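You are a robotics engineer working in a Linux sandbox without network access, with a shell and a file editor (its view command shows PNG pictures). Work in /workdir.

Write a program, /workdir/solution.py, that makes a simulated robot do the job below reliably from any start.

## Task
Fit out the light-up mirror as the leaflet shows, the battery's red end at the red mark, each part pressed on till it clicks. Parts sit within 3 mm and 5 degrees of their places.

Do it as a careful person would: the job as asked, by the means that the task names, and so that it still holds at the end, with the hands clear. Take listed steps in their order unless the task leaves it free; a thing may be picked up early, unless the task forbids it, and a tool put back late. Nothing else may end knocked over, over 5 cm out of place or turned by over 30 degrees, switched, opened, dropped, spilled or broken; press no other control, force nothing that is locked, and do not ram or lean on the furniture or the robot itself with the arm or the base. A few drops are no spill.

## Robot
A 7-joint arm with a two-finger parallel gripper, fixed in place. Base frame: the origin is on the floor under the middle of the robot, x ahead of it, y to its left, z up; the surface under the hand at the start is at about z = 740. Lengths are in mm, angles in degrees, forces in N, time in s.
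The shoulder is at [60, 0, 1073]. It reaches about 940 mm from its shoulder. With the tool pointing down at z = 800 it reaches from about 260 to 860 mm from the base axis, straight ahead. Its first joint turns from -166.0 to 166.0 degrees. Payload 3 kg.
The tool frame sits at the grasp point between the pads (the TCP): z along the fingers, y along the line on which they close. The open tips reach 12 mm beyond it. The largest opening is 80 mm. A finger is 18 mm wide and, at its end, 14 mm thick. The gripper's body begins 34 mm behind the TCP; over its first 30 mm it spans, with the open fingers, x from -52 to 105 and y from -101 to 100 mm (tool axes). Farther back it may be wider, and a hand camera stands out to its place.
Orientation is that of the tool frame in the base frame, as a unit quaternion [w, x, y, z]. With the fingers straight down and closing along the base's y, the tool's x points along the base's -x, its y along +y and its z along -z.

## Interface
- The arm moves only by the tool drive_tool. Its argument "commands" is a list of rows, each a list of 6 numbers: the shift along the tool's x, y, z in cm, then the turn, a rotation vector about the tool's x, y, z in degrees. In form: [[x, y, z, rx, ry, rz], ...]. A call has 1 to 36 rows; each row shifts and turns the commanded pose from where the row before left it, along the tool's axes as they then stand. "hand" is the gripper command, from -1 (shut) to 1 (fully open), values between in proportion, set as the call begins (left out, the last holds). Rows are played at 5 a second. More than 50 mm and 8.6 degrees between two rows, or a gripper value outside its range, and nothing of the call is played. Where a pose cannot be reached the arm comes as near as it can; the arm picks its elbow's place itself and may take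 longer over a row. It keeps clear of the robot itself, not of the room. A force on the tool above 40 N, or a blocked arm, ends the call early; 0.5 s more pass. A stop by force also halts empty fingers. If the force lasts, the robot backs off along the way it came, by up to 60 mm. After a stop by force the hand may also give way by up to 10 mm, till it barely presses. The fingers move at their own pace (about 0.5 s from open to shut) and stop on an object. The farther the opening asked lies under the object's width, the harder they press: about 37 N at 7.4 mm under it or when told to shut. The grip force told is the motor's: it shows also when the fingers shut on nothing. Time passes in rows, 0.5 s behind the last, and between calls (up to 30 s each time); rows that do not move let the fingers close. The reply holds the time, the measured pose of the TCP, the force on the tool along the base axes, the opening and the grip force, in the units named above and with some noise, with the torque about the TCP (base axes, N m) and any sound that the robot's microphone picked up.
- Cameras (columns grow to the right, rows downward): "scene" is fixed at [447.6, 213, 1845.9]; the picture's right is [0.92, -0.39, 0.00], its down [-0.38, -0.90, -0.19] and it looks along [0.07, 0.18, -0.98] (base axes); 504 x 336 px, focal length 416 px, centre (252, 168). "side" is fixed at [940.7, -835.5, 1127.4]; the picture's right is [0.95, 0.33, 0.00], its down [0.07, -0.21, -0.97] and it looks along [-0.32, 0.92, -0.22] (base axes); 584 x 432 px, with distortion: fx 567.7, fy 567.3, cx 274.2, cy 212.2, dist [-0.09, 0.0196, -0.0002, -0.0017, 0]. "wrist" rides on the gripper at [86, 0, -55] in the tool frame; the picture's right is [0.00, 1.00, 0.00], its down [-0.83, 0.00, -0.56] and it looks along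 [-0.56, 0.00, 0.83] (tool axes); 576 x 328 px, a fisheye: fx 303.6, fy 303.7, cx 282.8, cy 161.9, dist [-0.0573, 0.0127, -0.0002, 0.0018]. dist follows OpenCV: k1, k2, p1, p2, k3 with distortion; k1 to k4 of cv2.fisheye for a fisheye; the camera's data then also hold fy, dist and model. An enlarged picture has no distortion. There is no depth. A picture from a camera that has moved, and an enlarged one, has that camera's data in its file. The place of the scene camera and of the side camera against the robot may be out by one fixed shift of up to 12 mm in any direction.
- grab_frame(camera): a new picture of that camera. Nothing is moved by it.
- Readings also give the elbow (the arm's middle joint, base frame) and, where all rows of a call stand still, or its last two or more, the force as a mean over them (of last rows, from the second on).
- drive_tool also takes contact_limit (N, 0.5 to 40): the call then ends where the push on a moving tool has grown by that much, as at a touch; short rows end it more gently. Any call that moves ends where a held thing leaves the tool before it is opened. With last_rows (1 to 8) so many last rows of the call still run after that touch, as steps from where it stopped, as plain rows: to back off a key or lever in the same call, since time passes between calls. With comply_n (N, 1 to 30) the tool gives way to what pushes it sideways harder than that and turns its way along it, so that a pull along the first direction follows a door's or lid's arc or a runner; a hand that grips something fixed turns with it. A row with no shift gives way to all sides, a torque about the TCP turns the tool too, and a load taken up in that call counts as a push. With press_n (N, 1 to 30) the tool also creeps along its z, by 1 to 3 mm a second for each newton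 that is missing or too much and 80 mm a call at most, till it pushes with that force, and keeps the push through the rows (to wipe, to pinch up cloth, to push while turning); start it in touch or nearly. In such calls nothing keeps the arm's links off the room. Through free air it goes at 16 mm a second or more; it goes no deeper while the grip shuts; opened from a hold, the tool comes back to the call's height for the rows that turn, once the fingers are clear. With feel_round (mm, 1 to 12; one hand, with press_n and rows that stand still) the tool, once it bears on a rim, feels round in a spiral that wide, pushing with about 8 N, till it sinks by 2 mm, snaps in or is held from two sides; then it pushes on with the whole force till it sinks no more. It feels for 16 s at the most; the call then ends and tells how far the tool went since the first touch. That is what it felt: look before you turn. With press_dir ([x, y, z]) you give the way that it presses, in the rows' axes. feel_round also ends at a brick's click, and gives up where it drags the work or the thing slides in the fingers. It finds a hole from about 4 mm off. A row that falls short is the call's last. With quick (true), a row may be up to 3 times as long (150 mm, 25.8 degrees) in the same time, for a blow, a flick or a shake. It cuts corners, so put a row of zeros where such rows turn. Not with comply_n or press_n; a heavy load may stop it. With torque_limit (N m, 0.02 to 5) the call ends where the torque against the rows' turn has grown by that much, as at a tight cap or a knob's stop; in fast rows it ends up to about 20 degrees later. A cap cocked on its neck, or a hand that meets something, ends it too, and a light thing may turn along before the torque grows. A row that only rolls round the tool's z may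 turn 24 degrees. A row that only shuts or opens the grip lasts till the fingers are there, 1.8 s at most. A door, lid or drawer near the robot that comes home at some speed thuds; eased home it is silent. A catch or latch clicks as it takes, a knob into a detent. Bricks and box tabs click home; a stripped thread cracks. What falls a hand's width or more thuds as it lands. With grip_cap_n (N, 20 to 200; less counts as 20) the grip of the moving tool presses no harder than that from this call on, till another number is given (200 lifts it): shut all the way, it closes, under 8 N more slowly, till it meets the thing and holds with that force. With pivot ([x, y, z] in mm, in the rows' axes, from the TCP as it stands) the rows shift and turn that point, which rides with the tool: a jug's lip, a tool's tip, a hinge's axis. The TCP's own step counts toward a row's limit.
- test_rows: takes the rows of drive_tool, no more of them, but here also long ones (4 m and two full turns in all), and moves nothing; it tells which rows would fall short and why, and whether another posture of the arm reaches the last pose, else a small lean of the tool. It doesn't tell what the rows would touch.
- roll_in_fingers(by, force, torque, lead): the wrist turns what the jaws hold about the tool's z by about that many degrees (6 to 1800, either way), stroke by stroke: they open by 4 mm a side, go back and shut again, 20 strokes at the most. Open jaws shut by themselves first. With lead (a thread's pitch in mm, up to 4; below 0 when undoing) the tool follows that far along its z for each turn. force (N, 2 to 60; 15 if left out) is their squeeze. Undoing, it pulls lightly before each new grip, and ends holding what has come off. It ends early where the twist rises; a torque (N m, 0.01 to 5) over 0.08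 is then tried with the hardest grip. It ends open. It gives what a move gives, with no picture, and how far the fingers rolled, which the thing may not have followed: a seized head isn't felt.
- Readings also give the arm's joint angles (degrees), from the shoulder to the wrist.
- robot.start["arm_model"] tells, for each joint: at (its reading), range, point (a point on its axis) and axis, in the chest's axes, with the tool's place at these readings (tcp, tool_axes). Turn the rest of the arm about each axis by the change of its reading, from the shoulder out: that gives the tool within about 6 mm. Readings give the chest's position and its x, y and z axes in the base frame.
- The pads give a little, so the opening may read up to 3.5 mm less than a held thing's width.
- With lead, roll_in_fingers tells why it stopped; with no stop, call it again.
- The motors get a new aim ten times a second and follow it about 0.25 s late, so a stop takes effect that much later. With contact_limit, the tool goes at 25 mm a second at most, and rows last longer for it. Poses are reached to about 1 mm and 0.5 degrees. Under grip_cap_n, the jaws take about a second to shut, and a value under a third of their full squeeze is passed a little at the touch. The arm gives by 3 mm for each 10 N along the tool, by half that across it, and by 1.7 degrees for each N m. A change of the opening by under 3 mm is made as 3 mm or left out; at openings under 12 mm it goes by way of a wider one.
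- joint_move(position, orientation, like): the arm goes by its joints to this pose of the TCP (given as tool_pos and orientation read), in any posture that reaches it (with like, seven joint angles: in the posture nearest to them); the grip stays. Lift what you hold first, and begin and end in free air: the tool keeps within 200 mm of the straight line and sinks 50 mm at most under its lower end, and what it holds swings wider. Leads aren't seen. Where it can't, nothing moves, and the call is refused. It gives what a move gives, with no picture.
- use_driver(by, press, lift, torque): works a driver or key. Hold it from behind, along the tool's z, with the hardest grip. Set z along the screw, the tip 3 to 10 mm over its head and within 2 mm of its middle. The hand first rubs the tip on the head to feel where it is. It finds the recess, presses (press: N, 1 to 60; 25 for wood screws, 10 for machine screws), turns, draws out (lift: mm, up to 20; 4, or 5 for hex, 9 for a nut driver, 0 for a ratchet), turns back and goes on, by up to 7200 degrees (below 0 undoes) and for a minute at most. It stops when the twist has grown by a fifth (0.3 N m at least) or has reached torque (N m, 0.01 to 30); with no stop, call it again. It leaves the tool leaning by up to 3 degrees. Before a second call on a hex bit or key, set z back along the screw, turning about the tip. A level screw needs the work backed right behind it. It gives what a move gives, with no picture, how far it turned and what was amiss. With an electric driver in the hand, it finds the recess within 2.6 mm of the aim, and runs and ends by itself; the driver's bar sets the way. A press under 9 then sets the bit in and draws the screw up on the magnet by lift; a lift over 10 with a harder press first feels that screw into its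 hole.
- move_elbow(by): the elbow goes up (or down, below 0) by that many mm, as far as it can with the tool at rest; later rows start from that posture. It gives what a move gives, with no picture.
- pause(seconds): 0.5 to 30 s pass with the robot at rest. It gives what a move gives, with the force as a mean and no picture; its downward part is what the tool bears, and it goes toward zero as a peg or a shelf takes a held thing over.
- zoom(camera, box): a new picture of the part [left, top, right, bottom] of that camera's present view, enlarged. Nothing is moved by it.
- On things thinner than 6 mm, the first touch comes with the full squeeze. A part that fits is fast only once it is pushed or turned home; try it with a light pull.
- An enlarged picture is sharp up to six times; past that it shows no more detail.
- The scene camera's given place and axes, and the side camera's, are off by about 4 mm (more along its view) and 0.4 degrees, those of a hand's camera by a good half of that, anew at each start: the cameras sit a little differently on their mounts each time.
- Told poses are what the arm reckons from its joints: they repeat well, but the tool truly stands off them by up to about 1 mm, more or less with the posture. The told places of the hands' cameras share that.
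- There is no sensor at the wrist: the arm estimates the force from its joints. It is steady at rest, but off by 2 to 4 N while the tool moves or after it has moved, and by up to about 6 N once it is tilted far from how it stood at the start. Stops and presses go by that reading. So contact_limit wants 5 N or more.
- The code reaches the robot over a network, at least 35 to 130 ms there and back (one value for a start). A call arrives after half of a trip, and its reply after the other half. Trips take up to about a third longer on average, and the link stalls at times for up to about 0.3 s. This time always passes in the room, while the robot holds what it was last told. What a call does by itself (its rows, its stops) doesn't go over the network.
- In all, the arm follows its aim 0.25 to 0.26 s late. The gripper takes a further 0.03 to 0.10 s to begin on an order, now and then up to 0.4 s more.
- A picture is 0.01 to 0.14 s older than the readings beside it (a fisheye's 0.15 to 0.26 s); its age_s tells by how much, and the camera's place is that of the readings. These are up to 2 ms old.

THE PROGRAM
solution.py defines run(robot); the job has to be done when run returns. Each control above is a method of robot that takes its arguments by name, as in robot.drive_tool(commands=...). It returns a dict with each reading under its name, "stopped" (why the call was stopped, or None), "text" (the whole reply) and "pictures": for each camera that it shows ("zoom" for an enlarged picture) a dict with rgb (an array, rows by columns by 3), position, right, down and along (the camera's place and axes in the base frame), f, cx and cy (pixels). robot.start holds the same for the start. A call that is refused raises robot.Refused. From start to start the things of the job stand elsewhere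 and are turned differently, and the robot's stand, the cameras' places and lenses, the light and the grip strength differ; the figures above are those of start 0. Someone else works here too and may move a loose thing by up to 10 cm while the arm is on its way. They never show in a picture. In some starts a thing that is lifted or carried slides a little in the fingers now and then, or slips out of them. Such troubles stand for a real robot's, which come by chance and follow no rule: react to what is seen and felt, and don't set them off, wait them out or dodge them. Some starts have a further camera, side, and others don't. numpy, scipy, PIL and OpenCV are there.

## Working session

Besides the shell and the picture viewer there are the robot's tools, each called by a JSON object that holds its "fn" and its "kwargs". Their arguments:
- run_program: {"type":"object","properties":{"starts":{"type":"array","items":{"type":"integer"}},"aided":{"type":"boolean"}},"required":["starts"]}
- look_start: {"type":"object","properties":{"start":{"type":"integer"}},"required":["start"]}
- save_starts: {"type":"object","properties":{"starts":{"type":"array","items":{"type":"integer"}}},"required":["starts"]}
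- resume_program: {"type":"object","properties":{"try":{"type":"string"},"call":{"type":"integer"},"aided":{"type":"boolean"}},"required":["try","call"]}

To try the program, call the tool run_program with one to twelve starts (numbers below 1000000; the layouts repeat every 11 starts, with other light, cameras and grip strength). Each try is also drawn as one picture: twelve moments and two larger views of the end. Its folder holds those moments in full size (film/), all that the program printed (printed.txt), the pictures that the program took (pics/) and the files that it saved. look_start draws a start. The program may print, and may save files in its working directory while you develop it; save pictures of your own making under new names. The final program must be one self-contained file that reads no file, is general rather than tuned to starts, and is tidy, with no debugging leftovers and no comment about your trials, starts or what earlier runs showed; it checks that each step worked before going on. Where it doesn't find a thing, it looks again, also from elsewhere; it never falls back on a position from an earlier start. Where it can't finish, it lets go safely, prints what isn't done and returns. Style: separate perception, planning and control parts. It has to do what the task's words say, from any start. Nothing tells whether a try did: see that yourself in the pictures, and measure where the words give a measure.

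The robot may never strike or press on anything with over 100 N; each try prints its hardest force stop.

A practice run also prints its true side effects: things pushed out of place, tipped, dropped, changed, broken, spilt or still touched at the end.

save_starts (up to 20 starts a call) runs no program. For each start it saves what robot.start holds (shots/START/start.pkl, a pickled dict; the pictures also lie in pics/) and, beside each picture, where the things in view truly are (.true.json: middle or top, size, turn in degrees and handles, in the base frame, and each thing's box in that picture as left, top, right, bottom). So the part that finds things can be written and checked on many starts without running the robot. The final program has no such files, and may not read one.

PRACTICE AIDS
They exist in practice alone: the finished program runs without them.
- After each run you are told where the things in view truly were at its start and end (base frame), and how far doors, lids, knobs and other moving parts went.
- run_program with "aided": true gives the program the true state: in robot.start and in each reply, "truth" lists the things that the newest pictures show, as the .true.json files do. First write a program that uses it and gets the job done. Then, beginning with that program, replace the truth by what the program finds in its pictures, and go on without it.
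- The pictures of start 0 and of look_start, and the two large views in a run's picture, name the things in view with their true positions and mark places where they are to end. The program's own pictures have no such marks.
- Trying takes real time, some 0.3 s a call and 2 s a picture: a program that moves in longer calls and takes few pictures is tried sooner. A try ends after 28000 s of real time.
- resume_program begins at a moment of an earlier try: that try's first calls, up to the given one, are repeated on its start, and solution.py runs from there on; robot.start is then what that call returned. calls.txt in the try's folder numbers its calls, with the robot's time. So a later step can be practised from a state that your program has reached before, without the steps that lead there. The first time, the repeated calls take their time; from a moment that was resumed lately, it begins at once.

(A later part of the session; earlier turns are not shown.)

View /workdir/m1.png

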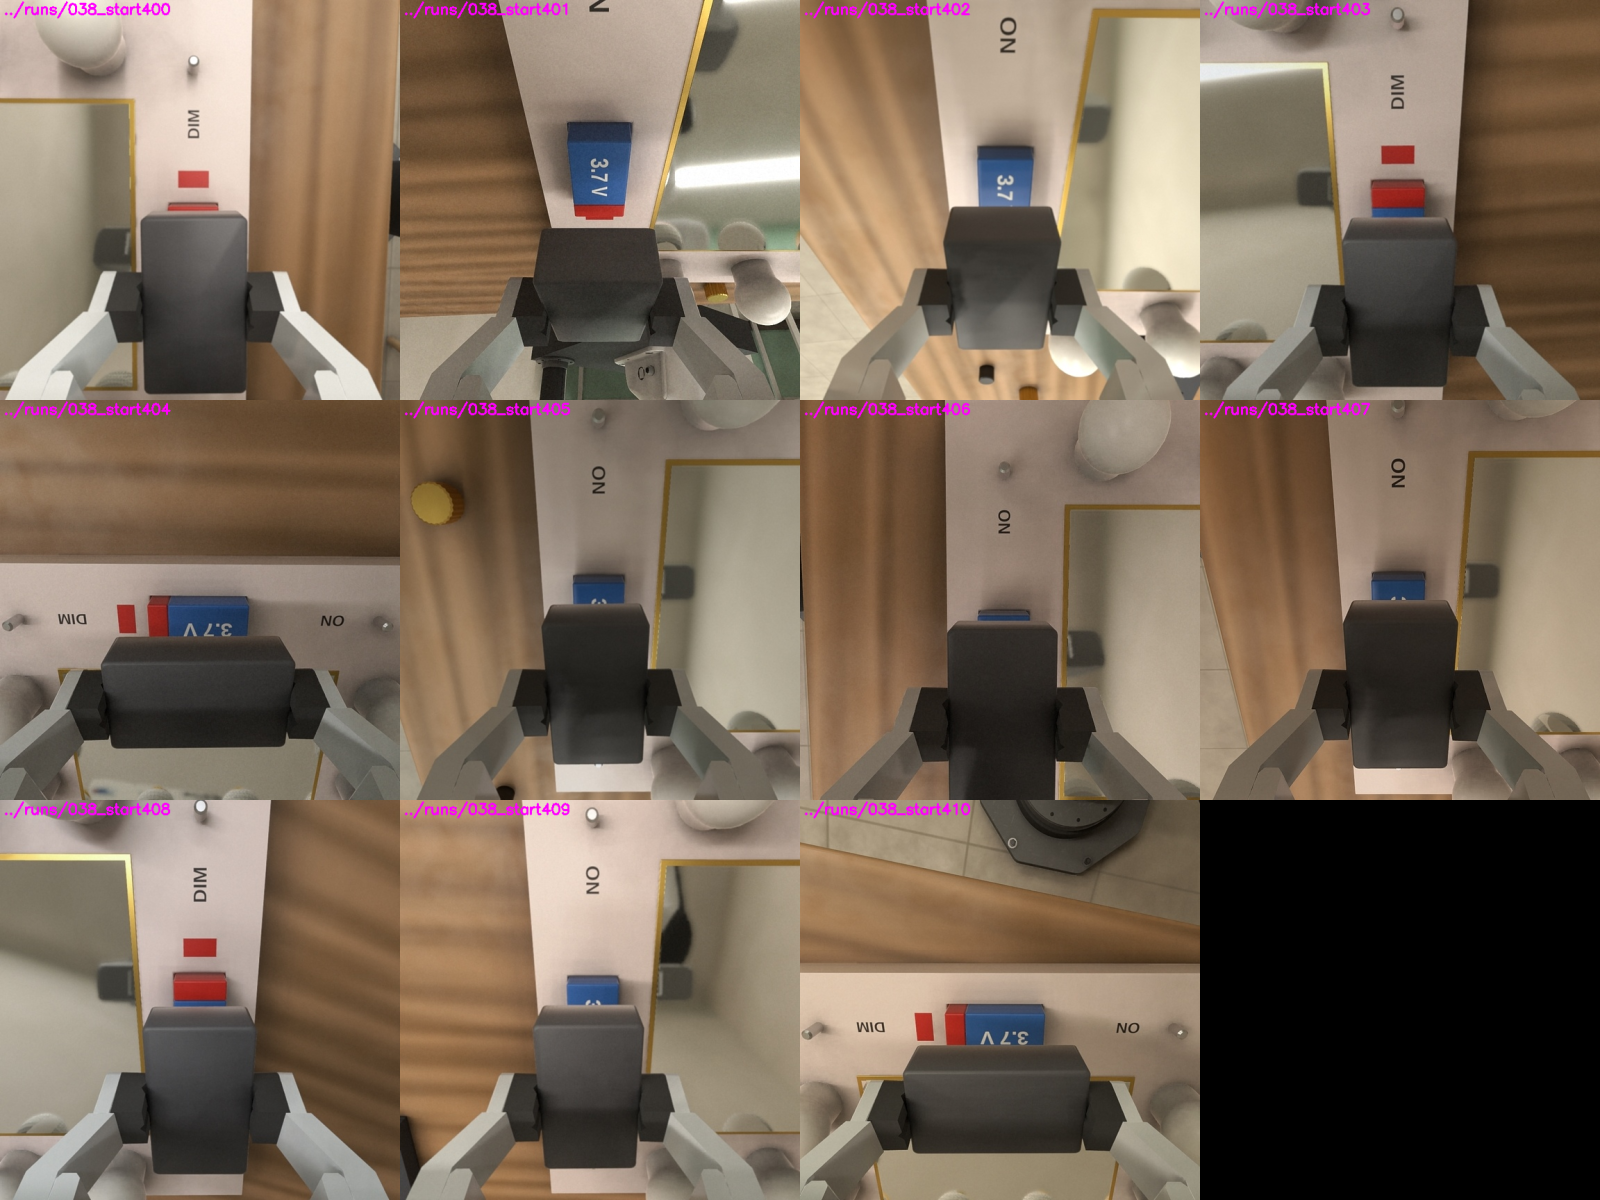

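{"fn": "run_program", "kwargs": {"starts": [500,501,502,503,504,505,506,507,508,509,510], "aided": false}}

```text
start 500: the program ran to its end; ended at 2095 s after 1236 calls; force stops 0; side effects: none; picture: runs/039_start500/film.png
truly, at the start (base frame, mm): mirror frame middle [461.0, 399.0, 759.0], turned -142.0 degrees; plug-in lamp middle [814.0, 137.0, 748.0], turned 6.0 degrees; frosted globe middle [74.0, 689.0, 758.0], turned 166.0 degrees; plug-in lamp middle [479.0, 17.0, 748.0], turned 13.0 degrees; frosted globe middle [265.0, 571.0, 758.0], turned -159.0 degrees; plug-in lamp middle [577.0, 159.0, 748.0], turned 31.0 degrees; frosted globe middle [212.0, 479.0, 758.0], turned -167.0 degrees; plug-in lamp middle [398.0, 121.0, 748.0], turned 13.0 degrees; frosted globe middle [156.0, 387.0, 758.0], turned 66.0 degrees; plug-in lamp middle [665.0, 18.0, 748.0], turned -32.0 degrees; frosted globe middle [152.0, 611.0, 758.0], turned -29.0 degrees; plug-in lamp middle [570.0, -7.0, 748.0], turned 92.0 degrees; frosted globe middle [396.0, 754.0, 758.0], turned -114.0 degrees; plug-in lamp middle [530.0, 179.0, 748.0], turned 162.0 degrees; frosted globe middle [351.0, 600.0, 758.0], turned 34.0 degrees; plug-in lamp middle [498.0, 123.0, 748.0], turned 86.0 degrees
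truly, at the end (base frame, mm): mirror frame middle [460.0, 399.0, 759.0], turned -143.0 degrees; plug-in lamp middle [551.0, 343.0, 782.0], turned -10.0 degrees; frosted globe middle [613.0, 389.0, 789.0], turned -83.0 degrees; plug-in lamp middle [428.0, 249.0, 782.0], turned 24.0 degrees; frosted globe middle [600.0, 910.0, 758.0], turned 11.0 degrees; plug-in lamp middle [525.0, 506.0, 782.0], turned -24.0 degrees; frosted globe middle [428.0, 249.0, 789.0], turned -83.0 degrees; plug-in lamp middle [340.0, 366.0, 782.0], turned 52.0 degrees; frosted globe middle [384.0, 307.0, 789.0], turned -52.0 degrees; plug-in lamp middle [489.0, 296.0, 782.0], turned -9.0 degrees; frosted globe middle [525.0, 506.0, 789.0], turned -83.0 degrees; plug-in lamp middle [384.0, 307.0, 782.0], turned 23.0 degrees; frosted globe middle [489.0, 296.0, 789.0], turned -83.0 degrees; plug-in lamp middle [613.0, 389.0, 782.0], turned -27.0 degrees; frosted globe middle [340.0, 366.0, 789.0], turned -68.0 degrees; plug-in lamp middle [569.0, 447.0, 782.0], turned -24.0 degrees
globe: the part slipped out
globe: the part is not where it was seen
globe: the part is not where it was seen
globe: none that can be taken is to be seen
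globe: the part is not where it was seen
globe: the part is not where it was seen
globe: none that can be taken is to be seen
globe: none that can be taken is to be seen
globe: none that can be taken is to be seen
globe: none that can be taken is to be seen
globe: none that can be taken is to be seen
globe: none that can be taken is to be seen
globe: none that can be taken is to be seen
Stopped: no globe would go on.
Not done: 1 x globe.
Not done: 1 x battery.
Not done: 1 x cover.
Not done: 1 x button.
Not done: 1 x knob.

start 501: the program ran to its end; ended at 1524 s after 691 calls; force stops 0; side effects: none; picture: runs/039_start501/film.png
truly, at the start (base frame, mm): mirror frame middle [526.0, 304.0, 759.0], turned -55.0 degrees; plug-in lamp middle [856.0, 176.0, 748.0], turned -165.0 degrees; frosted globe middle [247.0, 356.0, 758.0], turned -86.0 degrees; plug-in lamp middle [425.0, 119.0, 748.0], turned -114.0 degrees; frosted globe middle [398.0, 593.0, 758.0], turned 51.0 degrees; plug-in lamp middle [693.0, -55.0, 748.0], turned 102.0 degrees; frosted globe middle [212.0, 624.0, 758.0], turned -169.0 degrees; plug-in lamp middle [797.0, 6.0, 748.0], turned -39.0 degrees; frosted globe middle [311.0, 396.0, 758.0], turned 125.0 degrees; plug-in lamp middle [784.0, 325.0, 748.0], turned -20.0 degrees; frosted globe middle [249.0, 474.0, 758.0], turned 27.0 degrees; plug-in lamp middle [867.0, 13.0, 748.0], turned -100.0 degrees; frosted globe middle [434.0, 705.0, 758.0], turned 74.0 degrees; plug-in lamp middle [710.0, 28.0, 748.0], turned -65.0 degrees; frosted globe middle [160.0, 391.0, 758.0], turned 167.0 degrees; plug-in lamp middle [771.0, -36.0, 748.0], turned -27.0 degrees
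truly, at the end (base frame, mm): mirror frame middle [527.0, 303.0, 759.0], turned -55.0 degrees; plug-in lamp middle [587.0, 392.0, 782.0], turned 2.0 degrees; frosted globe middle [616.0, 224.0, 789.0], turned -101.0 degrees; plug-in lamp middle [423.0, 372.0, 782.0], turned 6.0 degrees; frosted globe middle [483.0, 414.0, 789.0], turned -70.0 degrees; plug-in lamp middle [631.0, 329.0, 782.0], turned -9.0 degrees; frosted globe middle [675.0, 265.0, 789.0], turned -85.0 degrees; plug-in lamp middle [556.0, 182.0, 782.0], turned -23.0 degrees; frosted globe middle [423.0, 372.0, 789.0], turned -70.0 degrees; plug-in lamp middle [543.0, 456.0, 782.0], turned 20.0 degrees; frosted globe middle [587.0, 392.0, 789.0], turned -84.0 degrees; plug-in lamp middle [483.0, 414.0, 782.0], turned 7.0 degrees; frosted globe middle [631.0, 329.0, 789.0], turned -85.0 degrees; plug-in lamp middle [675.0, 265.0, 782.0], turned -42.0 degrees; frosted globe middle [543.0, 456.0, 789.0], turned -56.0 degrees; plug-in lamp middle [616.0, 224.0, 782.0], turned -11.0 degrees

start 502: the program ran to its end; ended at 2110 s after 1169 calls; force stops 0; side effects: none; picture: runs/039_start502/film.png
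truly, at the start (base frame, mm): mirror frame middle [680.0, 31.0, 759.0], turned 174.0 degrees; plug-in lamp middle [462.0, -214.0, 748.0], turned -96.0 degrees; frosted globe middle [829.0, 278.0, 758.0], turned -114.0 degrees; plug-in lamp middle [601.0, -460.0, 748.0], turned -121.0 degrees; frosted globe middle [781.0, 367.0, 758.0], turned -71.0 degrees; plug-in lamp middle [488.0, -265.0, 748.0], turned 42.0 degrees; frosted globe middle [544.0, 371.0, 758.0], turned 145.0 degrees; plug-in lamp middle [794.0, -360.0, 748.0], turned 4.0 degrees; frosted globe middle [425.0, -13.0, 758.0], turned -35.0 degrees; plug-in lamp middle [511.0, -159.0, 748.0], turned 134.0 degrees; frosted globe middle [459.0, 184.0, 758.0], turned 142.0 degrees; plug-in lamp middle [553.0, -404.0, 748.0], turned -153.0 degrees; frosted globe middle [555.0, 225.0, 758.0], turned -148.0 degrees; plug-in lamp middle [644.0, -146.0, 748.0], turned 173.0 degrees; frosted globe middle [677.0, 312.0, 758.0], turned -6.0 degrees; plug-in lamp middle [711.0, -197.0, 748.0], turned 61.0 degrees
truly, at the end (base frame, mm): mirror frame middle [679.0, 31.0, 759.0], turned 174.0 degrees; plug-in lamp middle [553.0, -56.0, 782.0], turned -53.0 degrees; frosted globe middle [911.0, 278.0, 758.0], turned -63.0 degrees; plug-in lamp middle [629.0, -64.0, 782.0], turned -52.0 degrees; frosted globe middle [561.0, 17.0, 789.0], turned -96.0 degrees; plug-in lamp middle [569.0, 89.0, 782.0], turned -21.0 degrees; frosted globe middle [569.0, 89.0, 789.0], turned -96.0 degrees; plug-in lamp middle [707.0, -73.0, 782.0], turned -20.0 degrees; frosted globe middle [800.0, 63.0, 789.0], turned 23.0 degrees; plug-in lamp middle [783.0, -82.0, 782.0], turned -82.0 degrees; frosted globe middle [707.0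, -73.0, 789.0], turned 173.0 degrees; plug-in lamp middle [561.0, 17.0, 782.0], turned -9.0 degrees; frosted globe middle [792.0, -9.0, 789.0], turned 23.0 degrees; plug-in lamp middle [800.0, 63.0, 782.0], turned 128.0 degrees; frosted globe middle [553.0, -56.0, 789.0], turned -126.0 degrees; plug-in lamp middle [792.0, -9.0, 782.0], turned -68.0 degrees
globe: the part is not where it was seen
globe: no way to take it was found
globe: no way to take it was found
globe: no way to take it was found
globe: the part is not where it was seen
globe: no way to take it was found
globe: none that can be taken is to be seen
globe: no way to take it was found
globe: no way to take it was found
globe: no way to take it was found
globe: the part is not where it was seen
globe: the part is not where it was seen
globe: no way to take it was found
globe: no way to take it was found
globe: none that can be taken is to be seen
globe: no way to take it was found
globe: no way to take it was found
globe: no way to take it was found
globe: the part is not where it was seen
globe: no way to take it was found
globe: none that can be taken is to be seen
globe: no way to take it was found
globe: no way to take it was found
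globe: no way to take it was found
globe: no way to take it was found
globe: none that can be taken is to be seen
globe: no way to take it was found
globe: no way to take it was found
globe: no way to take it was found
globe: no way to take it was found
globe: none that can be taken is to be seen
globe: no way to take it was found
globe: no way to take it was found
globe: no way to take it was found
globe: no way to take it was found
globe: none that can be taken is to be seen
globe: no way to take it was found
globe: no way to take it was found
globe: no way to take it was found
globe: no way to take it was found
globe: none that can be taken is to be seen
globe: no way to take it was found
globe: no way to take it was found
globe: no way to take it was found
globe: no way to take it was found
globe: the part is not where it was seen
globe: the part is not where it was seen
globe: none that can be taken is to be seen
Stopped: no globe would go on.
Not done: 1 x globe.
Not done: 1 x battery.
Not done: 1 x cover.
Not done: 1 x button.
Not done: 1 x knob.

start 503: the program ran to its end; ended at 1614 s after 729 calls; force stops 0; side effects: none; picture: runs/039_start503/film.png
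truly, at the start (base frame, mm): mirror frame middle [396.0, 467.0, 759.0], turned -45.0 degrees; plug-in lamp middle [774.0, 203.0, 748.0], turned -79.0 degrees; frosted globe middle [277.0, 725.0, 758.0], turned 113.0 degrees; plug-in lamp middle [518.0, 80.0, 748.0], turned -103.0 degrees; frosted globe middle [246.0, 592.0, 758.0], turned -116.0 degrees; plug-in lamp middle [721.0, 120.0, 748.0], turned 5.0 degrees; frosted globe middle [253.0, 840.0, 758.0], turned 126.0 degrees; plug-in lamp middle [489.0, 120.0, 748.0], turned -26.0 degrees; frosted globe middle [212.0, 393.0, 758.0], turned 77.0 degrees; plug-in lamp middle [531.0, 237.0, 748.0], turned -142.0 degrees; frosted globe middle [174.0, 637.0, 758.0], turned -67.0 degrees; plug-in lamp middle [554.0, 202.0, 748.0], turned -104.0 degrees; frosted globe middle [142.0, 712.0, 758.0], turned 35.0 degrees; plug-in lamp middle [450.0, 222.0, 748.0], turned -101.0 degrees; frosted globe middle [81.0, 566.0, 758.0], turned 25.0 degrees; plug-in lamp middle [611.0, 435.0, 748.0], turned 49.0 degrees
truly, at the end (base frame, mm): mirror frame middle [397.0, 465.0, 759.0], turned -44.0 degrees; plug-in lamp middle [447.0, 351.0, 782.0], turned 29.0 degrees; frosted globe middle [384.0, 618.0, 789.0], turned -104.0 degrees; plug-in lamp middle [550.0, 455.0, 782.0], turned -7.0 degrees; frosted globe middle [495.0, 509.0, 789.0], turned -89.0 degrees; plug-in lamp middle [498.0, 403.0, 782.0], turned 14.0 degrees; frosted globe middle [498.0, 403.0, 789.0], turned -89.0 degrees; plug-in lamp middle [439.0, 564.0, 782.0], turned 0.0 degrees; frosted globe middle [447.0, 351.0, 789.0], turned -26.0 degrees; plug-in lamp middle [495.0, 509.0, 782.0], turned -30.0 degrees; frosted globe middle [439.0, 564.0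, 789.0], turned -105.0 degrees; plug-in lamp middle [384.0, 618.0, 782.0], turned -2.0 degrees; frosted globe middle [282.0, 514.0, 789.0], turned -134.0 degrees; plug-in lamp middle [282.0, 514.0, 782.0], turned 46.0 degrees; frosted globe middle [333.0, 566.0, 789.0], turned -134.0 degrees; plug-in lamp middle [333.0, 566.0, 782.0], turned 61.0 degrees
lamp: the arm did not get there
globe: a move ended early: stopped in row 28: the held thing left the tool; the commanded pose is now the measured one
battery: a move ended early: stopped in row 5: the held thing left the tool; the commanded pose is now the measured one

start 504: the program ran to its end; ended at 1411 s after 636 calls; force stops 0; side effects: none; picture: runs/039_start504/film.png
truly, at the start (base frame, mm): mirror frame middle [590.0, -108.0, 759.0], turned -91.0 degrees; plug-in lamp middle [714.0, -380.0, 748.0], turned 100.0 degrees; frosted globe middle [696.0, 111.0, 758.0], turned 145.0 degrees; plug-in lamp middle [450.0, -419.0, 748.0], turned -169.0 degrees; frosted globe middle [713.0, 182.0, 758.0], turned -107.0 degrees; plug-in lamp middle [363.0, -393.0, 748.0], turned 156.0 degrees; frosted globe middle [423.0, 131.0, 758.0], turned 158.0 degrees; plug-in lamp middle [354.0, -313.0, 748.0], turned 130.0 degrees; frosted globe middle [451.0, 215.0, 758.0], turned -72.0 degrees; plug-in lamp middle [484.0, -298.0, 748.0], turned -117.0 degrees; frosted globe middle [389.0, 32.0, 758.0], turned -101.0 degrees; plug-in lamp middle [701.0, -292.0, 748.0], turned 22.0 degrees; frosted globe middle [594.0, 367.0, 758.0], turned 139.0 degrees; plug-in lamp middle [527.0, -479.0, 748.0], turned -28.0 degrees; frosted globe middle [530.0, 112.0, 758.0], turned 63.0 degrees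; plug-in lamp middle [411.0, -159.0, 748.0], turned -143.0 degrees
truly, at the end (base frame, mm): mirror frame middle [589.0, -107.0, 759.0], turned -91.0 degrees; plug-in lamp middle [541.0, -222.0, 782.0], turned -29.0 degrees; frosted globe middle [541.0, -222.0, 789.0], turned -136.0 degrees; plug-in lamp middle [614.0, -224.0, 782.0], turned -62.0 degrees; frosted globe middle [688.0, -148.0, 789.0], turned -137.0 degrees; plug-in lamp middle [690.0, -70.0, 782.0], turned -31.0 degrees; frosted globe middle [691.0, 7.0, 789.0], turned -121.0 degrees; plug-in lamp middle [688.0, -148.0, 782.0], turned -29.0 degrees; frosted globe middle [690.0, -70.0, 789.0], turned -151.0 degrees; plug-in lamp middle [618.0, 8.0, 782.0], turned 1.0 degrees; frosted globe middle [614.0, -224.0, 789.0], turned -136.0 degrees; plug-in lamp middle [687.0, -225.0, 782.0], turned -30.0 degrees; frosted globe middle [687.0, -225.0, 789.0], turned -136.0 degrees; plug-in lamp middle [691.0, 7.0, 782.0], turned 0.0 degrees; frosted globe middle [545.0, 10.0, 789.0], turned -106.0 degrees; plug-in lamp middle [545.0, 10.0, 782.0], turned -62.0 degrees

start 505: the program ran to its end; ended at 1372 s after 647 calls; force stops 0; side effects: none; picture: runs/039_start505/film.png
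truly, at the start (base frame, mm): mirror frame middle [431.0, 361.0, 759.0], turned -45.0 degrees; plug-in lamp middle [703.0, -50.0, 748.0], turned -100.0 degrees; frosted globe middle [213.0, 654.0, 758.0], turned -137.0 degrees; plug-in lamp middle [486.0, 125.0, 748.0], turned -116.0 degrees; frosted globe middle [480.0, 636.0, 758.0], turned -42.0 degrees; plug-in lamp middle [810.0, 126.0, 748.0], turned 4.0 degrees; frosted globe middle [391.0, 720.0, 758.0], turned -14.0 degrees; plug-in lamp middle [780.0, 41.0, 748.0], turned 177.0 degrees; frosted globe middle [193.0, 427.0, 758.0], turned 114.0 degrees; plug-in lamp middle [431.0, 99.0, 748.0], turned 138.0 degrees; frosted globe middle [210.0, 513.0, 758.0], turned 35.0 degrees; plug-in lamp middle [625.0, 299.0, 748.0], turned -56.0 degrees; frosted globe middle [244.0, 575.0, 758.0], turned -71.0 degrees; plug-in lamp middle [502.0, 25.0, 748.0], turned -110.0 degrees; frosted globe middle [107.0, 495.0, 758.0], turned -99.0 degrees; plug-in lamp middle [537.0, 209.0, 748.0], turned 177.0 degrees
truly, at the end (base frame, mm): mirror frame middle [432.0, 361.0, 759.0], turned -45.0 degrees; plug-in lamp middle [585.0, 350.0, 782.0], turned 34.0 degrees; frosted globe middle [585.0, 350.0, 789.0], turned -90.0 degrees; plug-in lamp middle [482.0, 246.0, 782.0], turned 12.0 degrees; frosted globe middle [533.0, 298.0, 789.0], turned -90.0 degrees; plug-in lamp middle [530.0, 404.0, 782.0], turned -2.0 degrees; frosted globe middle [420.0, 513.0, 789.0], turned -45.0 degrees; plug-in lamp middle [475.0, 459.0, 782.0], turned 13.0 degrees; frosted globe middle [482.0, 246.0, 789.0], turned -90.0 degrees; plug-in lamp middle [533.0, 298.0, 782.0], turned -2.0 degrees; frosted globe middle [317.0, 410.0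, 789.0], turned -61.0 degrees; plug-in lamp middle [420.0, 513.0, 782.0], turned -2.0 degrees; frosted globe middle [369.0, 462.0, 789.0], turned -60.0 degrees; plug-in lamp middle [369.0, 462.0, 782.0], turned 43.0 degrees; frosted globe middle [475.0, 459.0, 789.0], turned -75.0 degrees; plug-in lamp middle [317.0, 410.0, 782.0], turned -16.0 degrees
lamp: no click was heard

start 506: the program ran to its end; ended at 1415 s after 659 calls; force stops 0; side effects: none; picture: runs/039_start506/film.png
truly, at the start (base frame, mm): mirror frame middle [490.0, 362.0, 759.0], turned -45.0 degrees; plug-in lamp middle [826.0, 284.0, 748.0], turned -123.0 degrees; frosted globe middle [182.0, 628.0, 758.0], turned -36.0 degrees; plug-in lamp middle [799.0, 314.0, 748.0], turned 9.0 degrees; frosted globe middle [448.0, 645.0, 758.0], turned -162.0 degrees; plug-in lamp middle [789.0, 258.0, 748.0], turned 116.0 degrees; frosted globe middle [424.0, 569.0, 758.0], turned -65.0 degrees; plug-in lamp middle [875.0, 145.0, 748.0], turned 33.0 degrees; frosted globe middle [264.0, 482.0, 758.0], turned 39.0 degrees; plug-in lamp middle [628.0, 143.0, 748.0], turned -24.0 degrees; frosted globe middle [118.0, 519.0, 758.0], turned -45.0 degrees; plug-in lamp middle [756.0, 383.0, 748.0], turned -46.0 degrees; frosted globe middle [525.0, 593.0, 758.0], turned 107.0 degrees; plug-in lamp middle [800.0, 0.0, 748.0], turned -99.0 degrees; frosted globe middle [347.0, 595.0, 758.0], turned -106.0 degrees; plug-in lamp middle [886.0, 214.0, 748.0], turned 39.0 degrees
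truly, at the end (base frame, mm): mirror frame middle [493.0, 360.0, 759.0], turned -45.0 degrees; plug-in lamp middle [482.0, 513.0, 782.0], turned 17.0 degrees; frosted globe middle [645.0, 349.0, 789.0], turned -90.0 degrees; plug-in lamp middle [591.0, 403.0, 782.0], turned -3.0 degrees; frosted globe middle [594.0, 297.0, 789.0], turned -90.0 degrees; plug-in lamp middle [430.0, 462.0, 782.0], turned 14.0 degrees; frosted globe middle [591.0, 403.0, 789.0], turned -46.0 degrees; plug-in lamp middle [536.0, 459.0, 782.0], turned -17.0 degrees; frosted globe middle [542.0, 246.0, 789.0], turned -90.0 degrees; plug-in lamp middle [645.0, 349.0, 782.0], turned -19.0 degrees; frosted globe middle [482.0, 513.0, 789.0], turned -41.0 degrees; plug-in lamp middle [378.0, 410.0, 782.0], turned -18.0 degrees; frosted globe middle [378.0, 410.0, 789.0], turned -61.0 degrees; plug-in lamp middle [594.0, 297.0, 782.0], turned -20.0 degrees; frosted globe middle [430.0, 462.0, 789.0], turned -61.0 degrees; plug-in lamp middle [542.0, 246.0, 782.0], turned -39.0 degrees

start 507: the program ran to its end; ended at 1393 s after 650 calls; force stops 0; side effects: none; picture: runs/039_start507/film.png
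truly, at the start (base frame, mm): mirror frame middle [483.0, 350.0, 759.0], turned -116.0 degrees; plug-in lamp middle [541.0, 46.0, 748.0], turned 152.0 degrees; frosted globe middle [259.0, 443.0, 758.0], turned 133.0 degrees; plug-in lamp middle [832.0, 87.0, 748.0], turned 158.0 degrees; frosted globe middle [414.0, 592.0, 758.0], turned 24.0 degrees; plug-in lamp middle [848.0, 258.0, 748.0], turned -179.0 degrees; frosted globe middle [169.0, 660.0, 758.0], turned -45.0 degrees; plug-in lamp middle [658.0, -53.0, 748.0], turned 40.0 degrees; frosted globe middle [291.0, 526.0, 758.0], turned 153.0 degrees; plug-in lamp middle [630.0, 33.0, 748.0], turned 31.0 degrees; frosted globe middle [325.0, 606.0, 758.0], turned -52.0 degrees; plug-in lamp middle [592.0, 166.0, 748.0], turned 93.0 degrees; frosted globe middle [165.0, 466.0, 758.0], turned -33.0 degrees; plug-in lamp middle [601.0, 88.0, 748.0], turned -82.0 degrees; frosted globe middle [356.0, 680.0, 758.0], turned 126.0 degrees; plug-in lamp middle [705.0, -33.0, 748.0], turned -137.0 degrees
truly, at the end (base frame, mm): mirror frame middle [483.0, 349.0, 759.0], turned -116.0 degrees; plug-in lamp middle [457.0, 233.0, 782.0], turned -25.0 degrees; frosted globe middle [457.0, 233.0, 789.0], turned -100.0 degrees; plug-in lamp middle [556.0, 271.0, 782.0], turned 17.0 degrees; frosted globe middle [391.0, 265.0, 789.0], turned -26.0 degrees; plug-in lamp middle [523.0, 202.0, 782.0], turned 33.0 degrees; frosted globe middle [523.0, 202.0, 789.0], turned -116.0 degrees; plug-in lamp middle [492.0, 474.0, 782.0], turned 19.0 degrees; frosted globe middle [624.0, 410.0, 789.0], turned -101.0 degrees; plug-in lamp middle [391.0, 265.0, 782.0], turned 37.0 degrees; frosted globe middle [558.0, 442.0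, 789.0], turned -86.0 degrees; plug-in lamp middle [624.0, 410.0, 782.0], turned -71.0 degrees; frosted globe middle [590.0, 341.0, 789.0], turned -116.0 degrees; plug-in lamp middle [558.0, 442.0, 782.0], turned 3.0 degrees; frosted globe middle [556.0, 271.0, 789.0], turned -116.0 degrees; plug-in lamp middle [590.0, 341.0, 782.0], turned 20.0 degrees
lamp: no click was heard

start 508: the program ran to its end; ended at 1351 s after 631 calls; force stops 0; side effects: none; picture: runs/039_start508/film.png
truly, at the start (base frame, mm): mirror frame middle [409.0, 447.0, 759.0], turned 46.0 degrees; plug-in lamp middle [647.0, 486.0, 748.0], turned -53.0 degrees; frosted globe middle [616.0, 547.0, 758.0], turned 172.0 degrees; plug-in lamp middle [464.0, 260.0, 748.0], turned -55.0 degrees; frosted globe middle [358.0, 691.0, 758.0], turned -136.0 degrees; plug-in lamp middle [617.0, 154.0, 748.0], turned 79.0 degrees; frosted globe middle [115.0, 816.0, 758.0], turned 62.0 degrees; plug-in lamp middle [572.0, 210.0, 748.0], turned 11.0 degrees; frosted globe middle [450.0, 698.0, 758.0], turned -3.0 degrees; plug-in lamp middle [728.0, 128.0, 748.0], turned 141.0 degrees; frosted globe middle [202.0, 628.0, 758.0], turned -29.0 degrees; plug-in lamp middle [522.0, 314.0, 748.0], turned 133.0 degrees; frosted globe middle [255.0, 577.0, 758.0], turned 178.0 degrees; plug-in lamp middle [601.0, 349.0, 748.0], turned 98.0 degrees; frosted globe middle [168.0, 755.0, 758.0], turned -57.0 degrees; plug-in lamp middle [508.0, 235.0, 748.0], turned 71.0 degrees
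truly, at the end (base frame, mm): mirror frame middle [409.0, 446.0, 759.0], turned 46.0 degrees; plug-in lamp middle [362.0, 330.0, 782.0], turned 49.0 degrees; frosted globe middle [362.0, 330.0, 789.0], turned -59.0 degrees; plug-in lamp middle [416.0, 599.0, 782.0], turned -16.0 degrees; frosted globe middle [416.0, 599.0, 789.0], turned -38.0 degrees; plug-in lamp middle [310.0, 487.0, 782.0], turned 31.0 degrees; frosted globe middle [522.0, 498.0, 789.0], turned -73.0 degrees; plug-in lamp middle [309.0, 380.0, 782.0], turned 45.0 degrees; frosted globe middle [309.0, 380.0, 789.0], turned -44.0 degrees; plug-in lamp middle [363.0, 543.0, 782.0], turned 58.0 degrees; frosted globe middle [310.0, 487.0, 789.0], turned -59.0 degrees; plug-in lamp middle [469.0, 548.0, 782.0], turned -11.0 degrees; frosted globe middle [256.0, 431.0, 789.0], turned -59.0 degrees; plug-in lamp middle [522.0, 498.0, 782.0], turned -3.0 degrees; frosted globe middle [469.0, 548.0, 789.0], turned -74.0 degrees; plug-in lamp middle [256.0, 431.0, 782.0], turned 32.0 degrees
globe: the fingers did not close on the part

start 509: the program ran to its end; ended at 1403 s after 670 calls; force stops 0; side effects: none; picture: runs/039_start509/film.png
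truly, at the start (base frame, mm): mirror frame middle [416.0, 292.0, 759.0], turned -34.0 degrees; plug-in lamp middle [493.0, 37.0, 748.0], turned -8.0 degrees; frosted globe middle [370.0, 535.0, 763.0], turned -40.0 degrees; plug-in lamp middle [569.0, 82.0, 748.0], turned -99.0 degrees; frosted globe middle [530.0, 488.0, 758.0], turned -154.0 degrees; plug-in lamp middle [583.0, 409.0, 748.0], turned 14.0 degrees; frosted globe middle [303.0, 719.0, 758.0], turned 99.0 degrees; plug-in lamp middle [611.0, 143.0, 748.0], turned 166.0 degrees; frosted globe middle [309.0, 558.0, 758.0], turned 143.0 degrees; plug-in lamp middle [877.0, 227.0, 748.0], turned 41.0 degrees; frosted globe middle [346.0, 626.0, 758.0], turned 156.0 degrees; plug-in lamp middle [873.0, 135.0, 748.0], turned 165.0 degrees; frosted globe middle [453.0, 569.0, 758.0], turned 80.0 degrees; plug-in lamp middle [652.0, 359.0, 748.0], turned -11.0 degrees; frosted globe middle [280.0, 467.0, 758.0], turned -116.0 degrees; plug-in lamp middle [642.0, 95.0, 748.0], turned 59.0 degrees
truly, at the end (base frame, mm): mirror frame middle [417.0, 292.0, 759.0], turned -34.0 degrees; plug-in lamp middle [488.0, 190.0, 782.0], turned -18.0 degrees; frosted globe middle [488.0, 190.0, 789.0], turned -133.0 degrees; plug-in lamp middle [440.0, 397.0, 782.0], turned -4.0 degrees; frosted globe middle [295.0, 319.0, 789.0], turned -64.0 degrees; plug-in lamp middle [295.0, 319.0, 782.0], turned 28.0 degrees; frosted globe middle [505.0, 354.0, 789.0], turned -34.0 degrees; plug-in lamp middle [336.0, 379.0, 782.0], turned 57.0 degrees; frosted globe middle [569.0, 311.0, 789.0], turned -78.0 degrees; plug-in lamp middle [505.0, 354.0, 782.0], turned -17.0 degrees; frosted globe middle [440.0, 397.0,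 789.0], turned -63.0 degrees; plug-in lamp middle [569.0, 311.0, 782.0], turned 27.0 degrees; frosted globe middle [529.0, 250.0, 789.0], turned -94.0 degrees; plug-in lamp middle [376.0, 440.0, 782.0], turned 28.0 degrees; frosted globe middle [336.0, 379.0, 789.0], turned -49.0 degrees; plug-in lamp middle [529.0, 250.0, 782.0], turned 13.0 degrees
globe: the frame is not where it was

start 510: the program ran to its end; ended at 1335 s after 626 calls; force stops 0; side effects: none; picture: runs/039_start510/film.png
truly, at the start (base frame, mm): mirror frame middle [396.0, 396.0, 759.0], turned -45.0 degrees; plug-in lamp middle [625.0, 141.0, 748.0], turned -113.0 degrees; frosted globe middle [485.0, 563.0, 758.0], turned -51.0 degrees; plug-in lamp middle [808.0, 314.0, 748.0], turned 49.0 degrees; frosted globe middle [222.0, 604.0, 758.0], turned -108.0 degrees; plug-in lamp middle [556.0, 523.0, 748.0], turned -126.0 degrees; frosted globe middle [111.0, 678.0, 758.0], turned -126.0 degrees; plug-in lamp middle [536.0, 8.0, 748.0], turned 143.0 degrees; frosted globe middle [258.0, 811.0, 758.0], turned -97.0 degrees; plug-in lamp middle [733.0, 299.0, 748.0], turned 86.0 degrees; frosted globe middle [199.0, 515.0, 758.0], turned -177.0 degrees; plug-in lamp middle [474.0, 183.0, 748.0], turned -132.0 degrees; frosted globe middle [318.0, 634.0, 758.0], turned -57.0 degrees; plug-in lamp middle [788.0, 156.0, 748.0], turned -116.0 degrees; frosted globe middle [305.0, 236.0, 758.0], turned -29.0 degrees; plug-in lamp middle [631.0, 72.0, 748.0], turned -151.0 degrees
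truly, at the end (base frame, mm): mirror frame middle [397.0, 396.0, 759.0], turned -45.0 degrees; plug-in lamp middle [334.0, 497.0, 782.0], turned 62.0 degrees; frosted globe middle [447.0, 282.0, 789.0], turned -75.0 degrees; plug-in lamp middle [550.0, 385.0, 782.0], turned -2.0 degrees; frosted globe middle [495.0, 440.0, 789.0], turned -75.0 degrees; plug-in lamp middle [282.0, 446.0, 782.0], turned 89.0 degrees; frosted globe middle [386.0, 549.0, 789.0], turned -45.0 degrees; plug-in lamp middle [495.0, 440.0, 782.0], turned 13.0 degrees; frosted globe middle [550.0, 385.0, 789.0], turned -75.0 degrees; plug-in lamp middle [386.0, 549.0, 782.0], turned 30.0 degrees; frosted globe middle [498.0, 334.0, 789.0], turned -75.0 degrees; plug-in lamp middle [447.0, 282.0, 782.0], turned 26.0 degrees; frosted globe middle [334.0, 497.0, 789.0], turned -60.0 degrees; plug-in lamp middle [440.0, 495.0, 782.0], turned 42.0 degrees; frosted globe middle [282.0, 446.0, 789.0], turned -60.0 degrees; plug-in lamp middle [498.0, 334.0, 782.0], turned 15.0 degrees
```

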